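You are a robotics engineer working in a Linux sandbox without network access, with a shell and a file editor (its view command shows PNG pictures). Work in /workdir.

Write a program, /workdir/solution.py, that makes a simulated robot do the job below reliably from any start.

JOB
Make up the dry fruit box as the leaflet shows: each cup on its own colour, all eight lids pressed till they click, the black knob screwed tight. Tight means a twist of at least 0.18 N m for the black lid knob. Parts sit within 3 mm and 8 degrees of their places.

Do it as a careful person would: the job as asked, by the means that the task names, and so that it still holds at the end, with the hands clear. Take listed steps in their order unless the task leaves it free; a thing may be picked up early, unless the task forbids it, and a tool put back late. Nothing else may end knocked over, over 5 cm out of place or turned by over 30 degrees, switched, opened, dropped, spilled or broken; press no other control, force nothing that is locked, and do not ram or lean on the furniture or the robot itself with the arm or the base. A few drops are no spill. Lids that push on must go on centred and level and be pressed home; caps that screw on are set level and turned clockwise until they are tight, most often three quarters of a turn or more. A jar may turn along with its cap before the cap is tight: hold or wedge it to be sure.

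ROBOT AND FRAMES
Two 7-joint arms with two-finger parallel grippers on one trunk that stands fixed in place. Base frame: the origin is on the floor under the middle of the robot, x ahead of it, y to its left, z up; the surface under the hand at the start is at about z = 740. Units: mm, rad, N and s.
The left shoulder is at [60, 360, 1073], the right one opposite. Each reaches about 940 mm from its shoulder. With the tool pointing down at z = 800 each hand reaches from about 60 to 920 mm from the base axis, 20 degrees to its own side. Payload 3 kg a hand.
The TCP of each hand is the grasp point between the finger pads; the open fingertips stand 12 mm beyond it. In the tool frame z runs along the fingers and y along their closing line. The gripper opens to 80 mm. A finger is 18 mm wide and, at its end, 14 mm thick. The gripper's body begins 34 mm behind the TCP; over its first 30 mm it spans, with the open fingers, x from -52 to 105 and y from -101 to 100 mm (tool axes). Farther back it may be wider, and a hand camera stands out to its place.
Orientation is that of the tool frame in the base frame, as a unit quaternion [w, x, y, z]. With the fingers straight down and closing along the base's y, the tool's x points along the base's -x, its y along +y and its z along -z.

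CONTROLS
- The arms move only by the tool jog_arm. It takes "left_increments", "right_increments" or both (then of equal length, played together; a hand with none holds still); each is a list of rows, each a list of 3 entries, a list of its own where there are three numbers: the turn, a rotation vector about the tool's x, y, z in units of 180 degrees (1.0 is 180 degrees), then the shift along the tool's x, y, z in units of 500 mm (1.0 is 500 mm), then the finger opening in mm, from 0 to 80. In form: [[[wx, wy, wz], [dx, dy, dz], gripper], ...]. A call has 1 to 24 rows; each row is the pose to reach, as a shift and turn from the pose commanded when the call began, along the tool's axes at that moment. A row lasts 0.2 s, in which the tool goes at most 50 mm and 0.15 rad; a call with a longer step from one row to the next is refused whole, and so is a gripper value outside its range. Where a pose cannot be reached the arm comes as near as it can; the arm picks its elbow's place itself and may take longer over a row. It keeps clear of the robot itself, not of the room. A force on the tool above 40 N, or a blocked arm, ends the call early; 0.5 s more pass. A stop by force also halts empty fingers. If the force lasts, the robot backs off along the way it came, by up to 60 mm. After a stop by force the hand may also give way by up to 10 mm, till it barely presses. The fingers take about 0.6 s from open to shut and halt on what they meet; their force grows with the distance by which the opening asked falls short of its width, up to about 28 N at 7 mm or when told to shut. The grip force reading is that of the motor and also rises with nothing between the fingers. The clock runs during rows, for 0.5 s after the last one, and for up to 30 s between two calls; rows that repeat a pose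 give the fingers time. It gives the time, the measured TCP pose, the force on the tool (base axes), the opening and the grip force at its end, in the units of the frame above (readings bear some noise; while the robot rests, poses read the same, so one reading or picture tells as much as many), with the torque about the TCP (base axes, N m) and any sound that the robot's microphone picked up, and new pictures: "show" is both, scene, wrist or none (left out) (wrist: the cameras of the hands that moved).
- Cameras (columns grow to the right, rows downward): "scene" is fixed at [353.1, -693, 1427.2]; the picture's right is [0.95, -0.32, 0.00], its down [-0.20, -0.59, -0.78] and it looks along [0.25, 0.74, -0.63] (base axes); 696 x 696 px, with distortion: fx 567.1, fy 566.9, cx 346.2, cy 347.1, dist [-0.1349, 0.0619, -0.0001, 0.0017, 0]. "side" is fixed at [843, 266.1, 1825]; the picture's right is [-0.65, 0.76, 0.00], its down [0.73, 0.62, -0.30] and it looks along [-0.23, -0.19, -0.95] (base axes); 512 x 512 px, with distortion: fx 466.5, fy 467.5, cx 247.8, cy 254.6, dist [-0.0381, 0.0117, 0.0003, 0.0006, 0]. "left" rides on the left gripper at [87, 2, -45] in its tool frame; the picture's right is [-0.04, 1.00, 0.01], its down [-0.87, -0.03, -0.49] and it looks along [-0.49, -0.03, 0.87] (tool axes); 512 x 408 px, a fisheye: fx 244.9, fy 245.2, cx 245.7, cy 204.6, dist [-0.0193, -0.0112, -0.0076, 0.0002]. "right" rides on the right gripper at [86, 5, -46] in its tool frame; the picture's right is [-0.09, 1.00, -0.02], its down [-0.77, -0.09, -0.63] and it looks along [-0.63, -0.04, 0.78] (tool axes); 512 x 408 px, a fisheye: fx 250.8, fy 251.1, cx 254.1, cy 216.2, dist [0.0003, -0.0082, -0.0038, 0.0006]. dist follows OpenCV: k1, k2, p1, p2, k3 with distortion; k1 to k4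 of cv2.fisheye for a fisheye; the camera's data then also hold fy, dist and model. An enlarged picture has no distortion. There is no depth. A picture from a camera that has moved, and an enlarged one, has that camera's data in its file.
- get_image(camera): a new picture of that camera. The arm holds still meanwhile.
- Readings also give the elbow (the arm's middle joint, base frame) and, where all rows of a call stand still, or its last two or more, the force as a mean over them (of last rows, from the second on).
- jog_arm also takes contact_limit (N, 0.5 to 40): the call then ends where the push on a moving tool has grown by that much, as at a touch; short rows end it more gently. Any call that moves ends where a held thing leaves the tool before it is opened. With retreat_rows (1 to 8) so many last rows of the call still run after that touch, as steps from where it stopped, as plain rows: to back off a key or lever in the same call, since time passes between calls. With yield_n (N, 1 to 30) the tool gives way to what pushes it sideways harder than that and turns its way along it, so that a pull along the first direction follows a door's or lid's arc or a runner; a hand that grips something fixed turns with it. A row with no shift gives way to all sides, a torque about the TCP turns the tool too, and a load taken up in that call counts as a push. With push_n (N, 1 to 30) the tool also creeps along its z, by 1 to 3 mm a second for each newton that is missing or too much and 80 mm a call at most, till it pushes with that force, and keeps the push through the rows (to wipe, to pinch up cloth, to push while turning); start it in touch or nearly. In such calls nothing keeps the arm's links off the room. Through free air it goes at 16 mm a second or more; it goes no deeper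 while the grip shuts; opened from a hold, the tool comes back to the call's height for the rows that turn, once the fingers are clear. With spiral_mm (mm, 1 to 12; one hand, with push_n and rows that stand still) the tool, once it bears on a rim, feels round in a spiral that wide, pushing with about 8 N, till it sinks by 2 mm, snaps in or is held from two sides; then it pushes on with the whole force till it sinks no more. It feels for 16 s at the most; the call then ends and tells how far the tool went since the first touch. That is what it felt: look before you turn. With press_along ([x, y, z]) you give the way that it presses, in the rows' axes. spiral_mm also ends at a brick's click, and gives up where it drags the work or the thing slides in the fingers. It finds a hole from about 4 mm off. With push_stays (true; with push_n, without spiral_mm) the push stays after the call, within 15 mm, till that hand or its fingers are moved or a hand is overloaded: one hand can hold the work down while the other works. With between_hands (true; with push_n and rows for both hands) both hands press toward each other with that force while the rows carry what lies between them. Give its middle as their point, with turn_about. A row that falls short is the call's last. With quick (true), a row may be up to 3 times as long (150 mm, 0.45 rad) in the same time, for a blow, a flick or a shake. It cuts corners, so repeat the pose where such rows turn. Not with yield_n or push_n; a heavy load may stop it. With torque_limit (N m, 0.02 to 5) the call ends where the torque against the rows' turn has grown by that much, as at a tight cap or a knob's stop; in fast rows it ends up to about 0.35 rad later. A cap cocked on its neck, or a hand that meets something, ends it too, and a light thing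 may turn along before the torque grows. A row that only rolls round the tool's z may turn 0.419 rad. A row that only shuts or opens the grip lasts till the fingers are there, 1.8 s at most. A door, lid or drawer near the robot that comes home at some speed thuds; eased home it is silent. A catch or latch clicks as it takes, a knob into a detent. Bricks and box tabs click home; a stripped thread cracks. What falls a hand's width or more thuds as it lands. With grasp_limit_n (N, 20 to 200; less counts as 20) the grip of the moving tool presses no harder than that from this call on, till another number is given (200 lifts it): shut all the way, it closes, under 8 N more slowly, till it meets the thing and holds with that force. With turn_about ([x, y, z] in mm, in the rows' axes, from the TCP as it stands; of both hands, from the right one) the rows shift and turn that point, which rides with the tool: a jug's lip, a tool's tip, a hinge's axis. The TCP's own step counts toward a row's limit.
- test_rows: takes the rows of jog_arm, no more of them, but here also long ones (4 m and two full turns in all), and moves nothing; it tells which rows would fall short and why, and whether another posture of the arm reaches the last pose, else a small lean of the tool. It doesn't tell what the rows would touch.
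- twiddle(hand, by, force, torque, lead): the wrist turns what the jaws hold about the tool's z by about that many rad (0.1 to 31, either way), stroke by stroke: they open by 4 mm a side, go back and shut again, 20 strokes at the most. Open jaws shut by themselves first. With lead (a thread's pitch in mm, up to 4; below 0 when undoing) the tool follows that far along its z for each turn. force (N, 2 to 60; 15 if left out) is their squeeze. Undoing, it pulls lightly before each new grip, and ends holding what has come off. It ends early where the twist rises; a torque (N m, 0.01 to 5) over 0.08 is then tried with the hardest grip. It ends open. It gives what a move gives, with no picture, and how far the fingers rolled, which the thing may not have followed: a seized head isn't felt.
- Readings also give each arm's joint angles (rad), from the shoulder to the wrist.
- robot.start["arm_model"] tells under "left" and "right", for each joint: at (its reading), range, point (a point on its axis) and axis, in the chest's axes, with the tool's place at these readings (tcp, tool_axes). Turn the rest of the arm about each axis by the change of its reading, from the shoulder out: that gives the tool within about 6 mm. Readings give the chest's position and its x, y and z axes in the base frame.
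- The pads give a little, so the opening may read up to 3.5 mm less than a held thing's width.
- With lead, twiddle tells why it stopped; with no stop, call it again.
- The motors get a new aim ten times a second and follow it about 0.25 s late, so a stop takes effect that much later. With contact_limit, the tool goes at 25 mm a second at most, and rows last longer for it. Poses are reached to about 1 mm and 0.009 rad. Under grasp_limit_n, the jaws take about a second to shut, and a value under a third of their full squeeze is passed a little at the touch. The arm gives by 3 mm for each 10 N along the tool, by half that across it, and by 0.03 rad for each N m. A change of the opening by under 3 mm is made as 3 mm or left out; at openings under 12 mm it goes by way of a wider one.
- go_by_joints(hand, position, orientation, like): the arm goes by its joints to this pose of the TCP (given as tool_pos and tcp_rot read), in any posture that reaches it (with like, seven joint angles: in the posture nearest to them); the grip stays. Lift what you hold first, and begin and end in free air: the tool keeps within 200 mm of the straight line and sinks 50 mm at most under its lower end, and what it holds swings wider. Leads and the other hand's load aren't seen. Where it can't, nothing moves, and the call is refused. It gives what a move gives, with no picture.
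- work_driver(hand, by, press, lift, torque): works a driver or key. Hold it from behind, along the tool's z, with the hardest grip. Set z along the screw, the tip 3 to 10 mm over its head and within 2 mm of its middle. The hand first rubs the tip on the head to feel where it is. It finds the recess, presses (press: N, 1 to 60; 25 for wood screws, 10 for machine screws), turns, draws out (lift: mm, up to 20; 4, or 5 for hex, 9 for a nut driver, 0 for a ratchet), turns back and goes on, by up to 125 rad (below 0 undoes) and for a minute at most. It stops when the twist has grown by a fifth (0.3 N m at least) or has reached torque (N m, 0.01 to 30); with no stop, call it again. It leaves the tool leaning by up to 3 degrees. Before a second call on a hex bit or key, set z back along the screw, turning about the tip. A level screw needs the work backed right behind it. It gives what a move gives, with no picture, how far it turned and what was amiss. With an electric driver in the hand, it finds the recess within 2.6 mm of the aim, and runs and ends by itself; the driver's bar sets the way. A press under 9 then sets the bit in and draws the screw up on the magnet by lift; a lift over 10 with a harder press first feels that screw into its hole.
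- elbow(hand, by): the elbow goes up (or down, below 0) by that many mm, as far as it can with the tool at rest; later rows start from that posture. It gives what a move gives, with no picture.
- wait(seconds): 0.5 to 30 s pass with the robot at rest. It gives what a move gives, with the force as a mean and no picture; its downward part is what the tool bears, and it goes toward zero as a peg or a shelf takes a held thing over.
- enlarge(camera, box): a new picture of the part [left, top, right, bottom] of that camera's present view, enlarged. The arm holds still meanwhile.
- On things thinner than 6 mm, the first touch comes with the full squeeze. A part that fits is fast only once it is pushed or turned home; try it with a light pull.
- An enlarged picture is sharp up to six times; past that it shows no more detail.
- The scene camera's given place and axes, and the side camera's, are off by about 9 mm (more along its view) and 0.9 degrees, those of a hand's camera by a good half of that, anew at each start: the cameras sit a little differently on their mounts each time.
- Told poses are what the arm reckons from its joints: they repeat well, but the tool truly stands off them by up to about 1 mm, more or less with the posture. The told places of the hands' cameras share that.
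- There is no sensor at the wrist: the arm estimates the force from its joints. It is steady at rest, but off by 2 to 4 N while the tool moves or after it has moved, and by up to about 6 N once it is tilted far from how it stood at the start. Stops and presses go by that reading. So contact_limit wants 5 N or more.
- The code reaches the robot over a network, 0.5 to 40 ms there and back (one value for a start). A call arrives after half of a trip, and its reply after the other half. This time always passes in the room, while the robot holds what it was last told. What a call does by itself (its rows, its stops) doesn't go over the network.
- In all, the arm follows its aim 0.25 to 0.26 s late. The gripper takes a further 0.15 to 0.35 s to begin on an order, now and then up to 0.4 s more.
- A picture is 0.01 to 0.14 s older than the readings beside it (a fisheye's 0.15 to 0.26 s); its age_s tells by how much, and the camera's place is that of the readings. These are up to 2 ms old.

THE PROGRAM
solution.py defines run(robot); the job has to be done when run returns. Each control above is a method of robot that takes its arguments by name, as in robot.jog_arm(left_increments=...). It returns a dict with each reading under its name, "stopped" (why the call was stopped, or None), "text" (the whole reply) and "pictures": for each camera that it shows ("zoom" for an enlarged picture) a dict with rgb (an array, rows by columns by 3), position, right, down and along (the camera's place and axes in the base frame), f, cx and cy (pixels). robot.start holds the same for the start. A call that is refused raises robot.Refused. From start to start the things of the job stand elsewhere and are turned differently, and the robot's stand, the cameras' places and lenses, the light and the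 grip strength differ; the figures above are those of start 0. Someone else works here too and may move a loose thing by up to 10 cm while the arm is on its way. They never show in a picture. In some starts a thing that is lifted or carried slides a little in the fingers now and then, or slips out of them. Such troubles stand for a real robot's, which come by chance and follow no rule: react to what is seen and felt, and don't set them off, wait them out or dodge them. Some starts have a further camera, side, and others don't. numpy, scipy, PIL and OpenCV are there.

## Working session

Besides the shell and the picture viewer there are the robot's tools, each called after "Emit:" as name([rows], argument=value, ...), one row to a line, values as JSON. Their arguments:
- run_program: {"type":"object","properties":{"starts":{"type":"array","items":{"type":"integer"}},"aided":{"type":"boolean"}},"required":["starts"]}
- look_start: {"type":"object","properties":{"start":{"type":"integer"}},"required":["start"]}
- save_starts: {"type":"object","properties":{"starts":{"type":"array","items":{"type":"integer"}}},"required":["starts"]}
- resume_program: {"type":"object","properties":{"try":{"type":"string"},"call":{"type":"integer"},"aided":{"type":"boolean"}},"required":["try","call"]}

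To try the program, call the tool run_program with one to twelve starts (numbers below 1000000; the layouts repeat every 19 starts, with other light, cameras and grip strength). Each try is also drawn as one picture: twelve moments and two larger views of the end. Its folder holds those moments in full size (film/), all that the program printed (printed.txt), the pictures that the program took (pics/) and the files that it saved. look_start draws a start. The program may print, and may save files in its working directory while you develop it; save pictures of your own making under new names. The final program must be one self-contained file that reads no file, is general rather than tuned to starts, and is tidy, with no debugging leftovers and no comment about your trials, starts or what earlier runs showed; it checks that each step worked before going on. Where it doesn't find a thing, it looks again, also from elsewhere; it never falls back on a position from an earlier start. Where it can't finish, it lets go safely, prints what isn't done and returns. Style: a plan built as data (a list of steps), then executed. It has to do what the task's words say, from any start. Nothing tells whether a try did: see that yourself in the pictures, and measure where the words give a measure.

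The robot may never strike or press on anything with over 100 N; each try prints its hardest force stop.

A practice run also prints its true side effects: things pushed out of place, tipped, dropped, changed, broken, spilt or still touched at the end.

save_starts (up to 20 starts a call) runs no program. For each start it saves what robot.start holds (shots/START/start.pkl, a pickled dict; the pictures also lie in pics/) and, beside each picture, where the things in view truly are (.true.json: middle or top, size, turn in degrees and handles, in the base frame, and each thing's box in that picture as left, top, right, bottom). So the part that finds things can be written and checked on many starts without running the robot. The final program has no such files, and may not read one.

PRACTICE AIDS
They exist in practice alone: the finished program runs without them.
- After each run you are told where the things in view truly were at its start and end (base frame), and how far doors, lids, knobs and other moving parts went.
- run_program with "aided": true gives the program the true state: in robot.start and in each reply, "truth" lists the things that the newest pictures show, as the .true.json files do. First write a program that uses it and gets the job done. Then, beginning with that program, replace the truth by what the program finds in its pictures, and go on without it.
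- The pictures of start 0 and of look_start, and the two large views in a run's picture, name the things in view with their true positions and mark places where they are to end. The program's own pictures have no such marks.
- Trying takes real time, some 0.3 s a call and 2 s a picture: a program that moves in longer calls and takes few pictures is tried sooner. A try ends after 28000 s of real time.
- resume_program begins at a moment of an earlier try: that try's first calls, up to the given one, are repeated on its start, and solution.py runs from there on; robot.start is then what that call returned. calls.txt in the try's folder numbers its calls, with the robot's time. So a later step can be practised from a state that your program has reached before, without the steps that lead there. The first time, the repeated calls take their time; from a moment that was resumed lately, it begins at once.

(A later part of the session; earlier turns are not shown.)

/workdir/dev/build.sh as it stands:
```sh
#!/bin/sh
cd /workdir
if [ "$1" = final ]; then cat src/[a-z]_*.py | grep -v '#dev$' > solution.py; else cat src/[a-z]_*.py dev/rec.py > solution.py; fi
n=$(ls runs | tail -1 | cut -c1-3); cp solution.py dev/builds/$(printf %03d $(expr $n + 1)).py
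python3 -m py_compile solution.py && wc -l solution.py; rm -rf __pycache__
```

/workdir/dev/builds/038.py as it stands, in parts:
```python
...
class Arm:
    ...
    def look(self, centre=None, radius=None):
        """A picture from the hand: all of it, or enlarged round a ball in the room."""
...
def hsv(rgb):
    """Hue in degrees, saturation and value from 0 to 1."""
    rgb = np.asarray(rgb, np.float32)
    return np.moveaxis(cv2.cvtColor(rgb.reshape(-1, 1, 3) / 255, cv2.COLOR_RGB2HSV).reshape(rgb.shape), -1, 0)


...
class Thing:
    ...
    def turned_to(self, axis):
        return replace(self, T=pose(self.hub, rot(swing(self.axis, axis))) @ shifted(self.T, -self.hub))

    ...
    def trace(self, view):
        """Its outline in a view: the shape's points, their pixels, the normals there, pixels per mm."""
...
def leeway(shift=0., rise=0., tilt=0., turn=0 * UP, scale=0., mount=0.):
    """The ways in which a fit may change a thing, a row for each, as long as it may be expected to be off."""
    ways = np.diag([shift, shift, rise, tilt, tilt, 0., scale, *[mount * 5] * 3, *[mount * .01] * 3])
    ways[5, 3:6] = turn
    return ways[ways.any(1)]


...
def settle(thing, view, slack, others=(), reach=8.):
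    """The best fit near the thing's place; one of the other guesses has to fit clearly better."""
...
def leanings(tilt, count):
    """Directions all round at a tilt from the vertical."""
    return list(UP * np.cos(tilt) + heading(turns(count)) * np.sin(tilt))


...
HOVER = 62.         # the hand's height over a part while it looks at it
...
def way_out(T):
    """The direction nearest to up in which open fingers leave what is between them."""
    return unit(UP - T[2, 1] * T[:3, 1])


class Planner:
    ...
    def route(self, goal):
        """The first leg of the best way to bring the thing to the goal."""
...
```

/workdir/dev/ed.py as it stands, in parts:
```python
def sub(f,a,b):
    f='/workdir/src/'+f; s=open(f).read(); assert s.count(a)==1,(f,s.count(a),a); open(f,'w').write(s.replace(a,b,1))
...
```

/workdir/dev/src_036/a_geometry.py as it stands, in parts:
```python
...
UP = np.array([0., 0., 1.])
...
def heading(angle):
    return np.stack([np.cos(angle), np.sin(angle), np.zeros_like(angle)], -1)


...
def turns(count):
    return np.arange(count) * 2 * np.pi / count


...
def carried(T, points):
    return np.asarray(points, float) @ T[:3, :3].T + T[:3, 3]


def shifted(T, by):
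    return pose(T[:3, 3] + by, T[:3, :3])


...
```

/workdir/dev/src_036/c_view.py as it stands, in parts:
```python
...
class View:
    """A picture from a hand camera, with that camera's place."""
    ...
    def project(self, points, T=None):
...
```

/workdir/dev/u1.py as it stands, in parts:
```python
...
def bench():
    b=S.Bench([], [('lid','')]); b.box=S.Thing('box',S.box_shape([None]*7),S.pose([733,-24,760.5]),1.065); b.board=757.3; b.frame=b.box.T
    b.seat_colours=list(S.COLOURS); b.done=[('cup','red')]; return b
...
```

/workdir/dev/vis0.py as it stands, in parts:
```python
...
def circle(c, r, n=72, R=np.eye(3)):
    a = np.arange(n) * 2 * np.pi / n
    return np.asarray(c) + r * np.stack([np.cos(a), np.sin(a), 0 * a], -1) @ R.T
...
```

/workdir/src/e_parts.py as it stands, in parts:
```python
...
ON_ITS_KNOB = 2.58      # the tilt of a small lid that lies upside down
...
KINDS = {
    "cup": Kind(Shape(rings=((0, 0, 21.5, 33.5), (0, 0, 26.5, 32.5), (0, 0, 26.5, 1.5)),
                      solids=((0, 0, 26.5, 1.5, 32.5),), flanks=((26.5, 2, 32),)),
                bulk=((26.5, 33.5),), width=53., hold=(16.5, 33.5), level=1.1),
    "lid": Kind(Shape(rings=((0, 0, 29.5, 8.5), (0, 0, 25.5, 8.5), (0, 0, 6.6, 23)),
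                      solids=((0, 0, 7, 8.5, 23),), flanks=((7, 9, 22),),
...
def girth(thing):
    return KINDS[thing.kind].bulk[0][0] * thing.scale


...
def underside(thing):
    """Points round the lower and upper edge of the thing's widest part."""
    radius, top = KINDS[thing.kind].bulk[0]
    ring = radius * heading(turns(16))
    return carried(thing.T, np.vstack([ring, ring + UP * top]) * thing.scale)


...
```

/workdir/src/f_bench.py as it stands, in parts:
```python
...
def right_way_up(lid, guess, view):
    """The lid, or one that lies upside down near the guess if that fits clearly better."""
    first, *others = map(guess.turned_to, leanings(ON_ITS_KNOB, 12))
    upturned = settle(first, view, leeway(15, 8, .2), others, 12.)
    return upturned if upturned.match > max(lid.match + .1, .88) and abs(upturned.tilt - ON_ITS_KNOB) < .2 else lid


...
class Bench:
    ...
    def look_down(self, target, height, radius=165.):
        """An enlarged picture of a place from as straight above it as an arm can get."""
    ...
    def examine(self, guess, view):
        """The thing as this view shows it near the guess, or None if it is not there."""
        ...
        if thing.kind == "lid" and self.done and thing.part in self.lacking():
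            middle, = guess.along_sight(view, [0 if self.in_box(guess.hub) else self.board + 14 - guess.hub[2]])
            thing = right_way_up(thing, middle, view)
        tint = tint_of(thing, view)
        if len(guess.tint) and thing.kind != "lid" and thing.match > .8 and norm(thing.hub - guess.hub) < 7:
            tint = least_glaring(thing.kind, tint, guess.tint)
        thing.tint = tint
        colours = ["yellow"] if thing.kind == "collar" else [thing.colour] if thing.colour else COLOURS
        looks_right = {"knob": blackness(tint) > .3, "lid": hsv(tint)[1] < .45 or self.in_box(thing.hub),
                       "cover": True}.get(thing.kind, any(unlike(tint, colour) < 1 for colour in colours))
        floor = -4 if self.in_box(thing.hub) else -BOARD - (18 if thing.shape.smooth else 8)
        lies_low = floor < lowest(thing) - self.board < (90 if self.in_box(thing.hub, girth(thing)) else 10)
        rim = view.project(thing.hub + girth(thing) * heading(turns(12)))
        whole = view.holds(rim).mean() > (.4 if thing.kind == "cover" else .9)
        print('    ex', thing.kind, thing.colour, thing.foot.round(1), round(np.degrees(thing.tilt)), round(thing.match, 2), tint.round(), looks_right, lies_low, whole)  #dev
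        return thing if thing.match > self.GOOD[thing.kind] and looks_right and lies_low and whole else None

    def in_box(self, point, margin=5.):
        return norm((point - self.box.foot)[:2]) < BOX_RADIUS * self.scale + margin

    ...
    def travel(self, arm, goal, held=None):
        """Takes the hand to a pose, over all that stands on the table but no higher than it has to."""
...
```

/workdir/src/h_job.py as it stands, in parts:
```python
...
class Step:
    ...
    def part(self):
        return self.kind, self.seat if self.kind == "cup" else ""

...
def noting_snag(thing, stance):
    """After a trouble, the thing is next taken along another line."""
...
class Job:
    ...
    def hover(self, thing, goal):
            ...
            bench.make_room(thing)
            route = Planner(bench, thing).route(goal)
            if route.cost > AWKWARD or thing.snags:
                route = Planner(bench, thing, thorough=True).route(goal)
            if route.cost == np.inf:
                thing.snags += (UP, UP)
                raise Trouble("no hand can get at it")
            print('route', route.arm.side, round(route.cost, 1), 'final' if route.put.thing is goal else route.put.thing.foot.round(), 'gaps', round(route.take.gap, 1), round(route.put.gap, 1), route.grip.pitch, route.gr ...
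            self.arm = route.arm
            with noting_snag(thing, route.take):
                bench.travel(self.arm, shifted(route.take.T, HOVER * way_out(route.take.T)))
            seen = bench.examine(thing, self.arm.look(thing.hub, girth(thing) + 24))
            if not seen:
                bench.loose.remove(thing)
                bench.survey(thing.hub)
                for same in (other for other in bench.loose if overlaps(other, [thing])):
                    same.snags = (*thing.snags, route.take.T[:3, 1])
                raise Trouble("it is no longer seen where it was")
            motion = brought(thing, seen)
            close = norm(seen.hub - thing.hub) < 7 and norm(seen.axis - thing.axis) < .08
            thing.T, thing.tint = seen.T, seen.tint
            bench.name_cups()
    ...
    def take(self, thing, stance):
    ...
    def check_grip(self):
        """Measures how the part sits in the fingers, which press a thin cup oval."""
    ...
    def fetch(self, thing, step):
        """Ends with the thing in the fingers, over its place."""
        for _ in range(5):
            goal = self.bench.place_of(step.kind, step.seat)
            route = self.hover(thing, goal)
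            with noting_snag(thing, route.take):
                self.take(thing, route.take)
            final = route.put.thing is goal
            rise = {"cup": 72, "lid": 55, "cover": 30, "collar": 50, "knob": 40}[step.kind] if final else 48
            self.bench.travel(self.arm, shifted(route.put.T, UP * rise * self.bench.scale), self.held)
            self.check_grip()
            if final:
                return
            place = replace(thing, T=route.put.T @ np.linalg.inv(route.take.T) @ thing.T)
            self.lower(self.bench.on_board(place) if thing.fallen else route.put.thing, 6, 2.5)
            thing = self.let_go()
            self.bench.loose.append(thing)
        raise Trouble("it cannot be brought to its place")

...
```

```bash
cd /workdir; sed -n 3585,3602p runs/038_start60015/printed.txt | cut -c1-170; echo ...; sed -n 1498,1510p runs/038_start60015/printed.txt | cut -c1-170; echo; grep -n -v '^    ex\|^  #\|^$' runs/038_start60015/printed.txt | cut -c1-170 | sed -n 70,170p
```

```text
    ex cup  [369.8 219.5 752. ] 26 0.19 [85. 72. 63.] True True True
    ex lid  [515.3 178.6 748.7] 0 0.15 [106.  83.  65.] True True True
    ex lid  [346.6 163.9 748.9] 0 0.14 [39. 38. 36.] True True True
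    ex lid  [360.5 205.1 748.1] 16 0.15 [81. 75. 63.] True True True
    ex lid  [346.9 186.7 756. ] 0 0.16 [55. 53. 48.] True True True
  #880 2187.9 l [331.4, 541.1, 1102.7] F [-0.1, -2.2, -0.2] Tz 0.05 w 80.1 0.0  
  #881 2191.8 r [555.1, -475.3, 1019.7] F [-0.1, 0.0, -1.7] Tz 0.25 w 79.8 0.0  
  #882 enlarge
    ex cup  [ 381.5 -362.3  752.9] 0 0.38 [37. 39. 41.] False True True
    ex cup  [ 390.2 -414.6  749.5] 17 0.41 [49. 53. 55.] False True True
    ex cup  [ 424.7 -394.7  752.9] 27 0.34 [39. 42. 41.] False True True
    ex lid  [ 371.1 -352.4  777.3] 153 1.0 [75. 80. 84.] True True True
    ex lid  [ 432.2 -388.4  752.4] 8 0.25 [29. 31. 31.] True True True
lid of the white cup: it is no longer seen where it was
TROUBLE lid of the white cup it is no longer seen where it was
  #883 2193.9 r [555.1, -475.2, 1019.8] F [-0.1, -0.1, -1.9] Tz 0.25 w 79.8 0.0  
  #884 2195.0 r [554.6, -475.2, 1060.7] F [1.2, -0.2, -2.8] Tz 0.07 w 79.8 0.1  
route left 11.2 [ 629. -256.  778.] gaps 68.4 81.4 2.15 0 0
...
    ex cup  [ 711.  -112.1  755.7] 29 0.57 [134. 130. 117.] True True True
    ex cup  [751.8 -80.8 752.7] 0 0.2 [143. 119. 105.] True True True
    ex cup  [854.5 -78.7 757.3] 29 0.41 [158. 160. 146.] True True False
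    ex cup  [ 420.1 -286.5  752.3] 15 0.3 [166. 165. 142.] True True True
    ex cup  [ 771.6 -242.5  754.8] 30 0.25 [169. 137. 119.] True True True
    ex cup  [ 866.3 -161.6  752.3] 26 0.28 [245. 253. 242.] True True True
    ex cup  [ 447.3 -203.6  756.3] 25 0.35 [153. 127.  95.] True True True
    ex cup  [ 797.3 -132.3  751.1] 18 0.28 [156. 128. 113.] True True True
    ex lid  [ 707.7 -117.2  751.2] 15 0.62 [146. 146. 129.] True True True
    ex lid  [857.6 -73.9 771.7] 151 0.89 [172. 181. 173.] True True False
    ex lid  [752.1 -88.4 750.4] 25 0.32 [129. 100.  71.] False True True
    ex lid  [ 760.2 -118.3  750.7] 25 0.34 [130. 103.  80.] True True True
    ex lid  [ 388.8 -290.4  750.5] 22 0.3 [159. 158. 135.] True True True

249:route left 0.2 final gaps 38.3 5.5 0 0 0
256:grip -0.2 [ 0.5 -0.2  0.4]
260:in hand [-0.4 -0.  -0.4] 0.94 [0.  0.1 0. ] 0.94 foot [ 1.   0.1 29.3]
262:track box [ 1.5 -0.1 -0.2] -0.0 0.95
265:lower [-0.3 -0.8 15.5]
267:lower [0.3 0.3 7.4]
269:lower [-0.2 -0.1  6.1]
271:pressed [ 0.6 -0.2 -0.6]
276:PLACED blue cup [ 0.6 -0.4  0.1] 0.94 free 0 0 0.95
278:track box [ 0.6 -0.1 -0.2] 0.1 0.92
279:STEP yellow cup
280:route left 1.7 final gaps 10.9 2.4 -0.12 2.5 3
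287:grip -0.8 [ 0.3 -0.3  1.3]
291:in hand [-0.4  0.4 -0.6] 0.91 [ 0.   0.1 -0. ] 0.89 foot [ 7.  -0.1 33. ]
293:track box [-0.4 -0.8  0.2] -0.1 0.9
296:lower [ 0.4 -0.1 15.3]
298:lower [0.5 0.3 6.7]
300:lower [-0.5  0.1  6.3]
302:pressed [-0.1 -0.1 -0.8]
307:PLACED yellow cup [0.9 0.2 0. ] 0.87 free 0 0 0.88
309:track box [ 0.8  0.2 -0. ] 0.1 0.92
310:STEP lid of the blue cup
311:route left 0.2 final gaps 29.8 10.8 -0.12 0 0
318:grip -1.4 [-0.3  0.2 -0.1]
322:in hand [ 0.4 -0.  -8.3] 0.84 [ 0.   0.2 -0. ] 0.82 foot [ 2.5 -0.  31.1]
324:track box [0.4 0.5 0. ] 0.0 0.93
326:sight cup [-0.1  0.1  0.2] 0.89
329:lower [-0.4  0.3 12.3]
331:lower [ 0.6 -0.   0.6]
333:pressed [ 1.8 -0.4 -2.9]
338:PLACED lid of the blue cup [ 0.8 -0.2  0. ] 0.97 free 0 0 0.97
339:STEP lid of the yellow cup
340:route left 0.2 final gaps 27.7 5.9 0.12 0 0
344:FLIP inf
345:route left 0.9 final gaps 26.7 5.9 0.12 0 0
352:grip -1.4 [0.8 0.1 0.2]
356:in hand [ 0.4 -0.4 -0.5] 0.84 [0.  0.1 0. ] 0.84 foot [-2.  -0.3 23.6]
358:track box [ 0.6 -1.1 -0.3] 0.2 0.93
360:sight cup [-0.7 -0.2  0.5] 0.78
363:lower [ 0.3  0.4 12.1]
365:lower [ 0.  -0.3  0.7]
367:pressed [ 1.4 -0.6 -3.1]
372:PLACED lid of the yellow cup [ 0.2  0.  -0.1] 0.93 free 0 0 0.93
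373:STEP purple cup
374:route right 2.8 final gaps 39.2 1.8 0.12 -2.5 6
382:grip -0.8 [ 0.1 -1.3 -0.8]
386:in hand [-0.4 -0.5 -0.5] 0.93 [0.  0.2 0. ] 0.89 foot [-5.2  0.1 34.1]
388:track box [ 2.   2.4 -0.2] 0.3 0.8
391:lower [-0.1 -0.4 14.8]
393:lower [0.5 0.2 7.5]
395:lower [ 0.1  0.1 -0.2]
400:PLACED purple cup [ 0.8 -1.4  0.1] 0.95 free 0 0 0.96
402:track box [ 0.1 -1.9 -0.6] -0.1 0.83
403:STEP orange cup
404:route right 1.6 final gaps 56.9 2.4 0.12 -2.5 3
411:grip -0.8 [-0.1 -0.2  1.4]
415:in hand [-0.2 -0.1 -1.4] 0.93 [0.  0.1 0. ] 0.94 foot [-5.8 -0.  34.1]
417:track box [ 1.2  0.9 -0.1] 1.2 0.89
420:lower [ 0.2 -0.3 14.4]
422:lower [-0.2  0.5  7.6]
424:lower [-0.5  0.2  7.1]
426:pressed [-0.5  0.2  7.1]
428:pressed [-0.8 -0.5  0.2]
433:PLACED orange cup [-0.7 -0.5  0.7] 0.99 free 0 1 1.0
435:track box [-0.3 -0.7 -0.9] -0.8 0.84
436:STEP lid of the purple cup
437:route right 0.0 final gaps 62.3 6.2 0 0 0
441:FLIP 3.2910256221947733
446:grip -1.4 [-0.4 -0.4 -0.8]
475:UPS []
476:route right 0.7 final gaps 70.5 5.9 -0.12 0 0
494:lid of the purple cup: it is no longer seen where it was
495:TROUBLE lid of the purple cup it is no longer seen where it was
498:route left 16.3 [480.  37. 778.] gaps 37.7 17.5 2.15 0 0
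517:lid of the purple cup: it is no longer seen where it was
518:TROUBLE lid of the purple cup it is no longer seen where it was
521:route right 18.2 [ 713. -112.  775.] gaps 53.4 53.2 2.58 0 0
530:grip -1.1 [-0.4 -0.3 -0.8]
534:in hand [-52.9 -13.   27.7] 0.84 [-0.  -0.6  0. ] 0.86 foot [ 50.2 -13.1 -28.6]
537:lower [ 2.7  1.6 22.5]
539:lower [ 1.  -0.4 22.4]
541:lower [-0.   0.8 22.3]
545:route left 11.1 [480.  37. 778.] gaps 49.6 17.5 2.15 0 0
820:lid of the purple cup: it is no longer seen where it was
821:TROUBLE lid of the purple cup it is no longer seen where it was
824:route right 0.1 final gaps 23.7 6.2 0 0 0
832:grip -1.4 [-0.5  0.6  0.2]
836:in hand [ 0.2 -0.1 -0.4] 0.86 [0.  0.1 0. ] 0.86 foot [-0.5 -0.1 22.5]
838:track box [-0.5  0.7  0.7] 0.6 0.78
840:sight cup [-0.7 -0.   0.8] 0.9
843:lower [-0.2  0.2 11.9]
845:lower [0.3 0.4 0.6]
847:pressed [ 1.3  0.5 -1.6]
852:PLACED lid of the purple cup [0.3 0.2 0.1] 0.98 free 0 0 0.97
853:STEP lid of the orange cup
854:route left 0.0 final gaps 29.3 9.8 0 0 0
859:FLIP 4.731570554305077
866:grip -0.8 [-0.4 -0.2 -0.3]
1130:UPS [(array([547., -74., 775.]), array([-0.51, -0.1 , -0.85]))]
1136:grip -0.5 [-1.1  0.4  0.1]
1418:SPUN [(array([ 710., -120.,  781.]), array([-0.37,  0.18, -0.91]))]
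```

```bash
cd /workdir; ls runs/038_start60015/pics | tail -5; ls runs/038_start60015/pics | wc -l; dev/build.sh final >/dev/null; cp solution.py /tmp/wip.py; cp dev/final_036.py solution.py; cd dev; cat > u4.py <<'EOF'
import sys,glob,json,cv2,numpy as np,types
sys.path.insert(0,'/tmp')
import wip as S
def view(f):
    p=json.load(open(f[:-4]+'.json')); p['rgb']=cv2.imread(f)[...,::-1].copy()
    return S.View(p,types.SimpleNamespace(width=80,mount_error=np.eye(4)))
fs=sorted(glob.glob('/workdir/runs/038_start60015/pics/88[0-4]*.png')); print(fs)
v=view(fs[0]); uv=v.project(np.array([371.1,-352.4,777.3])); print(uv)
im=v.rgb.copy(); cv2.circle(im,tuple(int(x) for x in uv),3,(255,0,0),-1); cv2.imwrite('/tmp/m.png',im[...,::-1])
EOF
python3 u4.py; cat ../src/c_view.py
```

```text
994_zoom.png
997_zoom.json
997_zoom.png
999_zoom.json
999_zoom.png
632
['/workdir/runs/038_start60015/pics/880_zoom.png', '/workdir/runs/038_start60015/pics/883_zoom.png']
[481.73276912 594.33578966]
# ---------------------------------------------------------------- pictures

HUES = {"red": (358, 14), "orange": (22, 13), "yellow": (47, 15), "green": (132, 28), "blue": (216, 28), "purple": (270, 28)}
COLOURS = (*HUES, "white")


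def told_pose(picture):
    axes = np.column_stack([picture["right"], picture["down"], picture["along"]])
    return pose(picture["position"], Rotation.from_matrix(axes).as_matrix())


def sample(image, uv):
    uv = np.asarray(uv, np.float32)
    return cv2.remap(image, uv[..., 0], uv[..., 1], cv2.INTER_LINEAR, borderMode=cv2.BORDER_REPLICATE)


def hsv(rgb):
    """Hue in degrees, saturation and value from 0 to 1."""
    rgb = np.asarray(rgb, np.float32)
    return np.moveaxis(cv2.cvtColor(rgb.reshape(-1, 1, 3) / 255, cv2.COLOR_RGB2HSV).reshape(rgb.shape), -1, 0)


def hue_gap(hue, colour):
    """How far a hue lies from a colour's, in widths of that colour's band."""
    middle, width = HUES[colour]
    return ((hue - middle + 180) % 360 - 180) / width


def likeness(rgb):
    """How well the pixels match each of COLOURS, from 0 to 1."""
    hue, saturation, value = hsv(rgb)
    vivid = np.clip((saturation - .25) / .2, 0, 1) * np.clip(value / .1, 0, 1)
    tints = [vivid * np.exp(-hue_gap(hue, colour) ** 2) for colour in HUES]
    return np.array(tints + [np.clip((.4 - saturation) / .2, 0, 1) * np.clip((value - .25) / .3, 0, 1)], np.float32)


class View:
    """A picture from a hand camera, with that camera's place."""

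    def __init__(self, picture, arm, told=None):
        self.arm, self.rgb = arm, picture["rgb"]
        self.told = told_pose(picture) if told is None else told
        self.focal = np.array([picture["f"], picture.get("fy", picture["f"])])
        self.middle = np.array([picture["cx"], picture["cy"]])
        self.fisheye = picture["dist"] if picture.get("model") == "fisheye" else None
        self.smooth = cv2.GaussianBlur(self.rgb.astype(np.float32), (0, 0), .9)
        grain = np.median(np.linalg.norm(np.diff(self.smooth[::4], axis=1), axis=-1))
        self.faintest = max(2.5, 3.5 * grain)
        self.opening = arm.width
        self.screens = ()   # things that hide what is behind them

    def past(self, *screens):
        view = copy(self)
        view.screens = screens
        return view

    @property
    def T(self):
        return self.told @ self.arm.mount_error

    def project(self, points, T=None):
        T = self.T if T is None else T
        local = (np.asarray(points, float) - T[:3, 3]) @ T[:3, :3]
        if self.fisheye is None:
            scale = 1 / np.maximum(local[..., 2], 1.)
        else:
            radius = np.hypot(local[..., 0], local[..., 1]) + 1e-9
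            angle = np.minimum(np.arctan2(radius, local[..., 2]), 1.4)
            scale = angle * np.polyval([*self.fisheye[::-1], 1], angle ** 2) / radius
        return local[..., :2] * scale[..., None] * self.focal + self.middle

    def holds(self, uv, margin=3):
        inside = ((uv > margin) & (uv < np.array(self.rgb.shape[1::-1]) - 1 - margin)).all(-1)
        if self.fisheye is not None:
            inside &= np.linalg.norm((uv - self.middle) / self.focal, axis=-1) < 1.
        return inside

    def behind_fingers(self, points):
        to_tool = self.arm.mount @ np.linalg.inv(self.told)
        eye = carried(to_tool, self.T[:3, 3])
        rays = carried(to_tool, points) - eye
        hidden = np.zeros(points.shape[:-1], bool)
        for x in (-10., 0., 10.):
            share = (x - eye[0]) / np.minimum(rays[..., 0], -1e-6)
            _, y, z = np.moveaxis(eye + rays * share[..., None], -1, 0)
            out = np.abs(y) - self.opening / 2
            hidden |= (share < 1) & (z < TIP + 1) & (out > -1) & (out < 17 + np.clip(-z, 0, 15))
        return hidden

    def plan(self, centre, half, step):
        """The picture laid on the level plane through centre: colours, points, and which are seen."""
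        offsets = np.arange(-half, half + step, step)
        x, y = np.meshgrid(offsets, offsets)
        points = centre + np.stack([x, y, 0 * x], -1)
        uv = self.project(points)
        return sample(self.smooth, uv), points, self.holds(uv)
```

View /tmp/m.png

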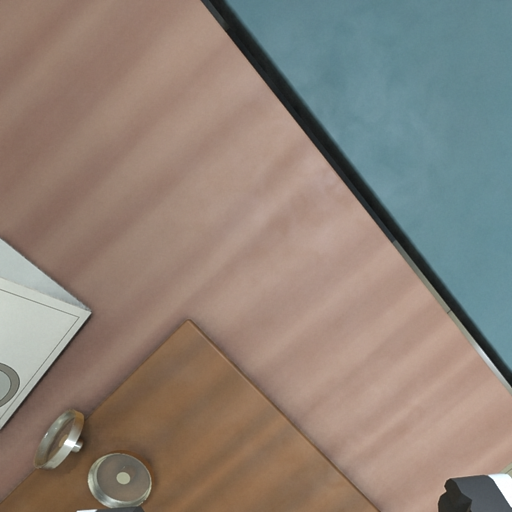

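```bash
cd /workdir/dev; python3 - <<'EOF'
from ed import *
sub('f_bench.py','''    first, *others = map(guess.turned_to, leanings(ON_ITS_KNOB, 12))
    upturned = settle(first, view, leeway(15, 8, .2), others, 12.)
    return upturned if upturned.match > max(lid.match + .1, .88) and abs(upturned.tilt - ON_ITS_KNOB) < .2 else lid
''','''    upturned = settle(guess.turned_to(-UP), view, leeway(15, 8, .2), map(guess.turned_to, leanings(ON_ITS_KNOB, 12)), 12.)
    clear = upturned.match > max(lid.match + .1, .88) and len(upturned.trace(view)[0]) > 90
    return upturned if clear and upturned.tilt > ON_ITS_KNOB - .2 else lid
''')
sub('f_bench.py','''"lid": hsv(tint)[1] < .45 or self.in_box(thing.hub),
                       "cover": True}''','''"lid": hsv(tint)[1] < .45 or thing.upturned or self.in_box(thing.hub),
                       "cover": True}''')
sub('e_parts.py','''    """Points round the lower and upper edge of the thing's widest part."""
    radius, top = KINDS[thing.kind].bulk[0]
    ring = radius * heading(turns(16))
    return carried(thing.T, np.vstack([ring, ring + UP * top]) * thing.scale)
''','''    """Points round the edges on which the thing can rest."""
    rings = [radius * heading(turns(16)) + UP * height for radius, top in KINDS[thing.kind].bulk for height in (0, top)]
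    return carried(thing.T, np.vstack(rings) * thing.scale)
''')
sub('h_job.py','''            self.arm = route.arm
            with noting_snag(thing, route.take):
                bench.travel(self.arm, shifted(route.take.T, HOVER * way_out(route.take.T)))
            seen = bench.examine(thing, self.arm.look(thing.hub, girth(thing) + 24))
''','''            self.arm = route.arm
            above = thing.upturned and bench.look_down(thing.hub, 220, 60)      # the hovering hand sees it edge on
            with noting_snag(thing, route.take):
                bench.travel(self.arm, shifted(route.take.T, HOVER * way_out(route.take.T)))
            seen = bench.examine(thing, above or self.arm.look(thing.hub, girth(thing) + 24))
''')
sub('h_job.py','''            self.check_grip()
            if final:''','''            if not thing.upturned:
                self.check_grip()
            if final:''')
EOF
grep -n "underside" ../src/*.py; grep -n "def swing" -A8 ../src/a_geometry.py; cat build.sh; python3 flip.py; ls builds | tail -3
```

```text
../src/e_parts.py:89:def underside(thing):
../src/e_parts.py:96:    return underside(thing)[:, 2].min()
../src/f_bench.py:446:            sagged = underside(held) - UP * girth(held) / 7     # it may slide and tip in the fingers
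../src/h_job.py:142:        top = underside(thing)[:, 2].max() if thing.fallen else thing.point(KINDS[thing.kind].bulk[-1][1])[2]
68:def swing(a, b):
69-    """The shortest turn from direction a to direction b, as a rotation vector."""
70-    normal = np.cross(a, np.add(b, [1e-7, 3e-7, 0]))
71-    return unit(normal) * np.arctan2(norm(normal), np.dot(a, b))
72-
73-
74-def carried(T, points):
75-    return np.asarray(points, float) @ T[:3, :3].T + T[:3, 3]
76-
#!/bin/sh
cd /workdir
if [ "$1" = final ]; then cat src/[a-z]_*.py | grep -v '#dev$' > solution.py; else cat src/[a-z]_*.py dev/rec.py > solution.py; fi
n=$(ls runs | tail -1 | cut -c1-3); cp solution.py dev/builds/$(printf %03d $(expr $n + 1)).py
python3 -m py_compile solution.py && wc -l solution.py; rm -rf __pycache__
1756 solution.py
037.py
038.py
039.py
```

Emit:
run_program(starts=[60023,60015,60020])

```text
start 60023: the program ran to its end; ended at 1094 s after 555 calls; force stops 0; side effects: none; picture: runs/039_start60023/film.png
truly, at the start (base frame, mm): red cashew cup middle [584.0, -177.0, 775.0], turned 95.0 degrees; blue almond cup middle [787.0, -306.0, 775.0], turned -138.0 degrees; yellow raisin cup middle [578.0, -248.0, 775.0], turned -93.0 degrees; purple pistachio cup middle [668.0, -401.0, 775.0], turned -55.0 degrees; orange cardamom cup middle [702.0, -186.0, 775.0], turned -126.0 degrees; green melon seed cup middle [775.0, -187.0, 775.0], turned 51.0 degrees; white date cup middle [696.0, -256.0, 775.0], turned 66.0 degrees; brass knob collar middle [534.0, 121.0, 764.0], turned -159.0 degrees; small clear cup lid middle [807.0, 130.0, 770.0], turned -157.0 degrees; small clear cup lid middle [711.0, 124.0, 770.0], turned -20.0 degrees; small clear cup lid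 middle [570.0, 394.0, 766.0], turned -47.0 degrees; small clear cup lid middle [590.0, 233.0, 770.0], turned 9.0 degrees; small clear cup lid middle [588.0, 145.0, 770.0], turned 8.0 degrees; small clear cup lid middle [586.0, 41.0, 770.0], turned -26.0 degrees; small clear cup lid middle [526.0, -40.0, 769.0], turned -67.0 degrees; large window lid middle [757.0, 274.0, 775.0], turned -65.0 degrees
truly, at the end (base frame, mm): red cashew cup middle [733.0, -28.0, 780.0], turned 50.0 degrees; blue almond cup middle [798.0, -26.0, 780.0], turned -118.0 degrees; yellow raisin cup middle [766.0, -83.0, 780.0], turned 23.0 degrees; purple pistachio cup middle [700.0, -86.0, 780.0], turned -14.0 degrees; orange cardamom cup middle [666.0, -29.0, 780.0], turned -167.0 degrees; green melon seed cup middle [699.0, 29.0, 780.0], turned 96.0 degrees; white date cup middle [765.0, 30.0, 780.0], turned 129.0 degrees; brass knob collar middle [534.0, 121.0, 764.0], turned -159.0 degrees; small clear cup lid middle [766.0, -83.0, 804.0], turned -115.0 degrees; small clear cup lid middle [733.0, -28.0, 804.0], turned 47.0 degrees; small clear cup lid middle [699.0, 29.0, 804.0], turned -89.0 degrees; small clear cup lid middle [765.0, 30.0, 804.0], turned -30.0 degrees; small clear cup lid middle [666.0, -29.0, 804.0], turned 47.0 degrees; small clear cup lid middle [798.0, -26.0, 804.0], turned 29.0 degrees; small clear cup lid middle [700.0, -86.0, 804.0], turned -160.0 degrees; large window lid middle [757.0, 274.0, 775.0], turned -65.0 degrees

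start 60015: the program ran to its end; ended at 1042 s after 526 calls; force stops 0; side effects: none; picture: runs/039_start60015/film.png
truly, at the start (base frame, mm): red cashew cup middle [625.0, -288.0, 768.0], turned 10.0 degrees; blue almond cup middle [727.0, -24.0, 768.0], turned 123.0 degrees; yellow raisin cup middle [543.0, -140.0, 768.0], turned 70.0 degrees; purple pistachio cup middle [529.0, -73.0, 768.0], turned 40.0 degrees; orange cardamom cup middle [752.0, -240.0, 768.0], turned 132.0 degrees; green melon seed cup middle [600.0, -51.0, 768.0], turned -88.0 degrees; white date cup middle [641.0, -223.0, 768.0], turned -48.0 degrees; brass knob collar middle [475.0, -180.0, 757.0], turned 22.0 degrees; small clear cup lid middle [664.0, 262.0, 763.0], turned 18.0 degrees; small clear cup lid middle [568.0, 258.0, 763.0], turned -63.0 degrees; small clear cup lid middle [345.0, 514.0, 758.0], turned -163.0 degrees; small clear cup lid middle [451.0, 376.0, 763.0], turned 154.0 degrees; small clear cup lid middle [448.0, 294.0, 763.0], turned -6.0 degrees; small clear cup lid middle [482.0, 175.0, 763.0], turned 112.0 degrees; small clear cup lid middle [447.0, 100.0, 763.0], turned 144.0 degrees; large window lid middle [582.0, 443.0, 768.0], turned -170.0 degrees
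truly, at the end (base frame, mm): red cashew cup middle [618.0, 124.0, 772.0], turned -21.0 degrees; blue almond cup middle [678.0, 135.0, 772.0], turned 141.0 degrees; yellow raisin cup middle [658.0, 76.0, 772.0], turned 46.0 degrees; purple pistachio cup middle [597.0, 65.0, 772.0], turned 93.0 degrees; orange cardamom cup middle [557.0, 111.0, 772.0], turned 132.0 degrees; green melon seed cup middle [577.0, 169.0, 772.0], turned -136.0 degrees; white date cup middle [638.0, 181.0, 772.0], turned 24.0 degrees; brass knob collar middle [475.0, -180.0, 757.0], turned 22.0 degrees; small clear cup lid middle [658.0, 76.0, 795.0], turned 133.0 degrees; small clear cup lid middle [618.0, 124.0, 795.0], turned -6.0 degrees; small clear cup lid middle [577.0, 169.0, 795.0], turned -125.0 degrees; small clear cup lid middle [638.0, 181.0, 795.0], turned -59.0 degrees; small clear cup lid middle [557.0, 111.0, 795.0], turned -7.0 degrees; small clear cup lid middle [678.0, 135.0, 795.0], turned 113.0 degrees; small clear cup lid middle [597.0, 65.0, 795.0], turned 20.0 degrees; large window lid middle [582.0, 443.0, 768.0], turned -170.0 degrees

start 60020: the program ran to its end; ended at 1147 s after 541 calls; force stops 1, the hardest at 40 N; side effects: none; picture: runs/039_start60020/film.png
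truly, at the start (base frame, mm): red cashew cup middle [496.0, -35.0, 764.0], turned 29.0 degrees; blue almond cup middle [595.0, 0.0, 764.0], turned -41.0 degrees; yellow raisin cup middle [617.0, -86.0, 764.0], turned 105.0 degrees; purple pistachio cup middle [530.0, -171.0, 764.0], turned -34.0 degrees; orange cardamom cup middle [805.0, -236.0, 759.0], turned 156.0 degrees; green melon seed cup middle [702.0, -46.0, 764.0], turned 115.0 degrees; white date cup middle [651.0, -210.0, 764.0], turned 140.0 degrees; brass knob collar middle [428.0, -55.0, 754.0], turned -101.0 degrees; small clear cup lid middle [627.0, 252.0, 760.0], turned 84.0 degrees; small clear cup lid middle [541.0, 263.0, 760.0], turned -45.0 degrees; small clear cup lid middle [284.0, 465.0, 754.0], turned 58.0 degrees; small clear cup lid middle [411.0, 324.0, 760.0], turned -95.0 degrees; small clear cup lid middle [410.0, 253.0, 760.0], turned -110.0 degrees; small clear cup lid middle [424.0, 186.0, 760.0], turned -74.0 degrees; small clear cup lid middle [425.0, 109.0, 760.0], turned 140.0 degrees; large window lid middle [547.0, 400.0, 764.0], turned -93.0 degrees
truly, at the end (base frame, mm): red cashew cup middle [589.0, 114.0, 768.0], turned 1.0 degrees; blue almond cup middle [646.0, 118.0, 768.0], turned -105.0 degrees; yellow raisin cup middle [621.0, 66.0, 768.0], turned 49.0 degrees; purple pistachio cup middle [564.0, 62.0, 768.0], turned 10.0 degrees; orange cardamom cup middle [531.0, 109.0, 768.0], turned -27.0 degrees; green melon seed cup middle [557.0, 161.0, 768.0], turned -129.0 degrees; white date cup middle [614.0, 165.0, 768.0], turned -147.0 degrees; brass knob collar middle [428.0, -55.0, 754.0], turned -101.0 degrees; small clear cup lid middle [589.0, 114.0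, 790.0], turned 166.0 degrees; small clear cup lid middle [646.0, 118.0, 790.0], turned -15.0 degrees; small clear cup lid middle [614.0, 165.0, 790.0], turned 15.0 degrees; small clear cup lid middle [531.0, 109.0, 790.0], turned -114.0 degrees; small clear cup lid middle [444.0, -109.0, 759.0], turned 79.0 degrees; small clear cup lid middle [564.0, 62.0, 790.0], turned 125.0 degrees; small clear cup lid middle [621.0, 66.0, 790.0], turned 136.0 degrees; large window lid middle [547.0, 400.0, 764.0], turned -93.0 degrees
```

```bash
cd /workdir; cp dev/final_036.py solution.py; for r in 60023 60015 60020; do echo == $r; sed -n '/STEP lid of the yellow/,$p' runs/039_start$r/printed.txt | grep -v '^    ex\|^  #\|^$\|^lower\|^track\|^sight\|^pressed\|^in hand' | cut -c1-150 | grep -v 'PLACED [a-z]* cup' ; done
```

```text
== 60023
STEP lid of the yellow cup
route right 0.0 final gaps 38.1 4.7 0 0 0
FLIP FAILED it is no longer seen where it was
route left 1.5 final gaps 38.2 9.1 -0.42 0 0
grip -1.4 [-0.2 -0.8 -0.1]
PLACED lid of the yellow cup [-0.1 -0.7 -0.2] 0.92 free 0 0 0.92
STEP purple cup
route right 2.5 final gaps 48.9 1.9 0.12 0 6
route right 2.2 final gaps 63.5 1.9 0.12 0 6
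grip -0.5 [ 0.1 -0.3 -0.1]
STEP orange cup
route right 1.5 final gaps 4.6 3.9 0.12 0 6
grip -0.3 [0.3 0.9 0.8]
STEP lid of the purple cup
route right 0.2 final gaps 90.0 6.1 0.12 0 0
FLIP 4.619679319599847
grip -1.9 [0.2 0.9 0.8]
UPS [(array([ 585., -184.,  789.]), array([ 0.28,  0.42, -0.86]))]
route right 13.7 [605.  56. 784.] gaps 44.5 7.1 -2.35 0 0
grip -0.7 [-0.1 -0.2  0.3]
route right 9.4 [ 588. -264.  785.] gaps 7.8 25.4 2.15 0 0
grip -0.7 [ 0.1  0.5 -0.1]
route right 0.0 final gaps 48.0 4.7 0 0 0
route right 0.0 final gaps 52.6 4.7 0 0 0
grip -1.4 [-0.3  0.8 -0.5]
PLACED lid of the purple cup [ 0.4 -1.  -0.3] 0.98 free 1 0 0.97
STEP lid of the orange cup
route left 0.0 final gaps 25.0 8.0 0 0 0
FLIP 3.332863814713182
grip -1.4 [-0.4 -0.5  1.3]
UPS [(array([ 591., -184.,  788.]), array([ 0.01,  0.03, -1.  ]))]
route left 14.3 [ 588. -179.  784.] gaps 40.3 50.5 -2.58 0 0
grip -0.4 [-0.5 -0.3 -0.8]
route right 9.4 [ 588. -264.  785.] gaps 41.6 25.4 2.15 0 0
grip -0.4 [ 0.4  0.3 -0.4]
route right 0.0 final gaps 49.6 8.0 0 0 0
grip -1.1 [-0.1 -0.4  0.1]
PLACED lid of the orange cup [-0.9 -0.3 -0.1] 0.9 free 1 0 0.94
STEP white cup
route right 4.5 final gaps 42.7 1.4 -0.25 2.5 6
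grip -3.0 [ 0.1  0.9 -0.8]
STEP green cup
route right 4.9 final gaps 25.8 -0.4 0 4.5 6
grip 0.0 [ 0.4  0.  -0.6]
STEP lid of the white cup
route left 0.1 final gaps 50.2 6.1 -0.12 0 0
FLIP 3.135287314881568
grip -0.9 [0.7 0.4 0.3]
UPS [(array([ 573., -173.,  783.]), array([-0.2 , -0.48, -0.86]))]
grip -0.7 [0.2 0.6 0.1]
SPUN [(array([ 584., -156.,  785.]), array([ 0.51, -0.08, -0.86]))]
route right 12.2 [ 761. -280.  784.] gaps 36.3 82.5 2.58 0 0
grip -1.1 [-0.3  0.2  0.4]
lid of the white cup: it did not come up with the hand
TROUBLE lid of the white cup it did not come up with the hand
route right 12.3 [ 761. -280.  784.] gaps 32.5 82.5 2.58 0 0
grip -1.4 [-0.1 -0.4 -0.2]
route right 6.9 [ 756. -288.  785.] gaps 82.4 80.5 2.15 0 0
grip -1.4 [0.5 0.6 0.1]
route right 0.5 final gaps 110.5 9.4 -0.25 0 0
grip -1.4 [ 0.  -0.5  0.6]
PLACED lid of the white cup [ 0.   0.1 -0.1] 0.87 free 0 0 0.89
STEP lid of the green cup
route left 0.3 final gaps 83.1 6.1 0.12 0 0
FLIP 4.511436519787017
grip -0.9 [-0.9  0.5 -0.3]
UPS [(array([ 586., -163.,  786.]), array([-0.43, -0.3 , -0.85]))]
grip -0.9 [ 0.3 -0.5  0.5]
SPUN [(array([ 760., -278.,  786.]), array([-0.43, -0.25, -0.87]))]
route right 6.9 [ 756. -288.  785.] gaps 91.8 80.5 2.15 0 0
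grip -0.4 [-0.4  0.5 -0.6]
route right 0.0 final gaps 110.0 4.7 0 0 0
grip -1.4 [-0.1 -0.4  0.1]
PLACED lid of the green cup [ 0.2 -0.1 -0.4] 0.94 free 1 0 0.95
The box
cpu 98
== 60015
STEP lid of the yellow cup
route left 0.2 final gaps 25.4 5.8 0.12 0 0
FLIP inf
route left 0.6 final gaps 32.5 4.8 -0.12 0 0
grip -1.5 [-0.4  0.3  0.4]
PLACED lid of the yellow cup [ 0.1  0.2 -0.1] 0.94 free 0 0 0.94
STEP purple cup
route right 2.7 final gaps 41.0 2.0 0.12 -2.5 6
grip -1.1 [ 0.2 -0.4 -0.7]
STEP orange cup
route right 1.6 final gaps 57.4 2.5 0.12 -2.5 3
grip -0.8 [-0.4  0.8  1. ]
STEP lid of the purple cup
route right 0.0 final gaps 62.3 6.2 0 0 0
FLIP 3.264202824912499
grip -1.8 [-0.1  0.1 -0.5]
UPS [(array([501., -93., 773.]), array([-0.21,  0.45, -0.87]))]
grip -1.5 [ 0.8 -1.   0.4]
SPUN [(array([ 499., -115.,  779.]), array([ 0.4 ,  0.32, -0.86]))]
route right 12.2 [ 725. -124.  776.] gaps 44.0 49.4 -2.35 0 0
grip -0.9 [ 0.2  0.3 -0.6]
route left 10.0 [480.  37. 778.] gaps 44.6 16.5 2.15 0 0
route left 10.1 [480.  37. 778.] gaps 37.8 16.5 2.15 0 0
grip -1.5 [-0.1  0.6  0.4]
route right 0.0 final gaps 47.5 6.2 0 0 0
route right 0.1 final gaps 42.8 6.2 0 0 0
grip -1.5 [1.1 0.1 0. ]
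PLACED lid of the purple cup [ 0.2 -0.3 -0.1] 0.98 free 0 0 0.98
STEP lid of the orange cup
route left 0.0 final gaps 25.6 9.9 0 0 0
FLIP 3.2567850824070916
grip -1.8 [-0.1  0.8 -0.3]
UPS [(array([492., -69., 778.]), array([ 0.01,  0.04, -1.  ]))]
grip -1.5 [-0.1  0.8 -0.2]
SPUN [(array([474.,  44., 777.]), array([ 0.44, -0.24, -0.86]))]
route right 13.1 [ 725. -124.  776.] gaps 7.4 55.3 2.58 0 0
grip -1.8 [-0.3  0.2  0.4]
route left 10.0 [480.  37. 778.] gaps 44.5 15.7 2.15 0 0
grip -1.5 [ 0.8 -0.2 -0.3]
route right 0.0 final gaps 54.9 9.9 0 0 0
grip -1.2 [ 1.8 -0.2  1.7]
PLACED lid of the orange cup [-0.3 -0.3  0. ] 0.97 free 1 0 0.97
STEP white cup
route right 3.0 final gaps 91.1 3.3 -0.25 4.5 6
grip -3.5 [ 0.5 -0.2  0.3]
STEP green cup
route left 4.9 final gaps 23.5 -1.0 0.12 -4.5 6
grip -0.8 [ 0.5 -0.1  0.6]
STEP lid of the white cup
route left 0.0 final gaps 29.7 6.2 0 0 0
FLIP 3.42896641847376
grip -1.8 [ 0.8  1.  -0.3]
UPS [(array([565., -44., 775.]), array([-0.39, -0.32, -0.86]))]
grip -1.2 [0.4 0.2 1. ]
SPUN [(array([481., -52., 777.]), array([-0.1 ,  0.49, -0.87]))]
route left 11.9 [ 701. -184.  778.] gaps 58.9 85.8 2.15 0 0
grip -1.2 [ 0.   0.7 -0.3]
route right 0.2 final gaps 96.2 7.8 -0.12 0 0
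grip -1.2 [ 0.2 -0.2  0.1]
PLACED lid of the white cup [ 0.2  0.2 -0.2] 0.92 free 0 0 0.9
STEP lid of the green cup
route left 1.8 final gaps 123.0 5.8 -0.12 0 0
FLIP inf
route left 1.8 final gaps 124.5 5.8 -0.12 0 0
grip -1.8 [-0.6 -0.2  0.6]
PLACED lid of the green cup [-0.4 -0.3 -0. ] 0.97 free 1 0 0.97
The box
cpu 94
== 60020
STEP lid of the yellow cup
route left 0.0 final gaps 22.5 5.2 0 0 0
FLIP 4.422044680769942
grip -0.9 [ 0.   0.2 -0.6]
UPS [(array([442.,  39., 777.]), array([-0.41,  0.28, -0.87]))]
grip -1.1 [ 0.2 -1.5  0.5]
SPUN [(array([ 637., -112.,  774.]), array([-0.48,  0.19, -0.86]))]
route left 10.6 [504. -23. 773.] gaps 21.2 28.4 2.15 0 0
grip -1.4 [-0.6 -0.2 -0. ]
route right 0.0 final gaps 46.8 5.2 0 0 0
grip -1.2 [0.3 0.6 0.1]
PLACED lid of the yellow cup [ 0.9 -0.   0.1] 0.94 free 0 0 0.94
STEP purple cup
route right 2.9 final gaps 14.9 2.1 0.25 0 6
grip -0.8 [-0.5 -0.1  0.7]
STEP orange cup
route right 6.2 final gaps 23.5 2.5 -0.12 0 6
grip 0.2 [-0.2 -0.3 -0. ]
askew 9 0.9
STEP lid of the purple cup
route right 0.0 final gaps 17.5 5.2 0 0 0
FLIP 7.702245587757646
grip -1.1 [-0.1  0.7  0.7]
UPS [(array([ 569., -123.,  773.]), array([ 0.01,  0.51, -0.86]))]
route left 11.1 [504. -35. 773.] gaps 60.1 29.1 2.15 0 0
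grip -1.4 [ 0.3 -0.6  0.3]
route right 0.1 final gaps 43.9 5.2 0 0 0
grip -1.5 [0.4 0.7 0.2]
PLACED lid of the purple cup [ 0.3  0.3 -0. ] 0.97 free 0 0 0.97
STEP lid of the orange cup
route right 0.0 final gaps 16.4 8.0 0 0 0
FLIP 3.264448419339301
grip -1.7 [-0.6  1.3 -0.2]
    mouth 0.02 0.88
UPS []
route right 0.1 final gaps 52.1 10.1 -0.12 0 0
grip -1.2 [-0.5  0.2 -0.6]
PLACED lid of the orange cup [ 0.3 -0.6 -0.1] 0.94 free 0 0 0.94
STEP white cup
route right 3.9 final gaps 91.7 0.7 -0.12 2.5 6
grip -3.5 [-0.8 -0.2  0. ]
STEP green cup
route right 6.2 final gaps 60.9 -1.9 -0.12 4.5 6
grip -0.8 [-0.7  0.   0.1]
STEP lid of the white cup
route left 8.3 final gaps 143.6 5.4 0.42 0 0
FLIP inf
route left 10.0 final gaps 152.4 5.4 0.42 0 0
grip -1.5 [ 0.4 -0.4 -0.3]
PLACED lid of the white cup [ 0.4 -0.4  0.3] 0.9 free 0 1 0.9
STEP lid of the green cup
Traceback (most recent call last):
  File "solution.py", line 1787, in run
    try: _run(_Rec(robot))
         ~~~~^^^^^^^^^^^^^
  File "solution.py", line 1755, in run
    try: flip(job,s,rng)
         ~~~~^^^^^^^^^^^
  File "solution.py", line 1730, in flip
    b=job.bench; lid=job.choose(step); job.hover(lid,b.place_of(step.kind,step.seat)); lid.colour='x'
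                     ~~~~~~~~~~^^^^^^
  File "solution.py", line 1751, in <lambda>
    job.choose=lambda s: next((t for t in b.loose if t.upturned and s.kind=='lid' and len(t.snags)<6),None) or ch(s)
                                                                                                               ~~^^^
  File "solution.py", line 1439, in choose
    raise DeadEnd(f"the {step} is not to be seen")
<run_path>.DeadEnd: the lid of the green cup is not to be seen
cpu 171
```

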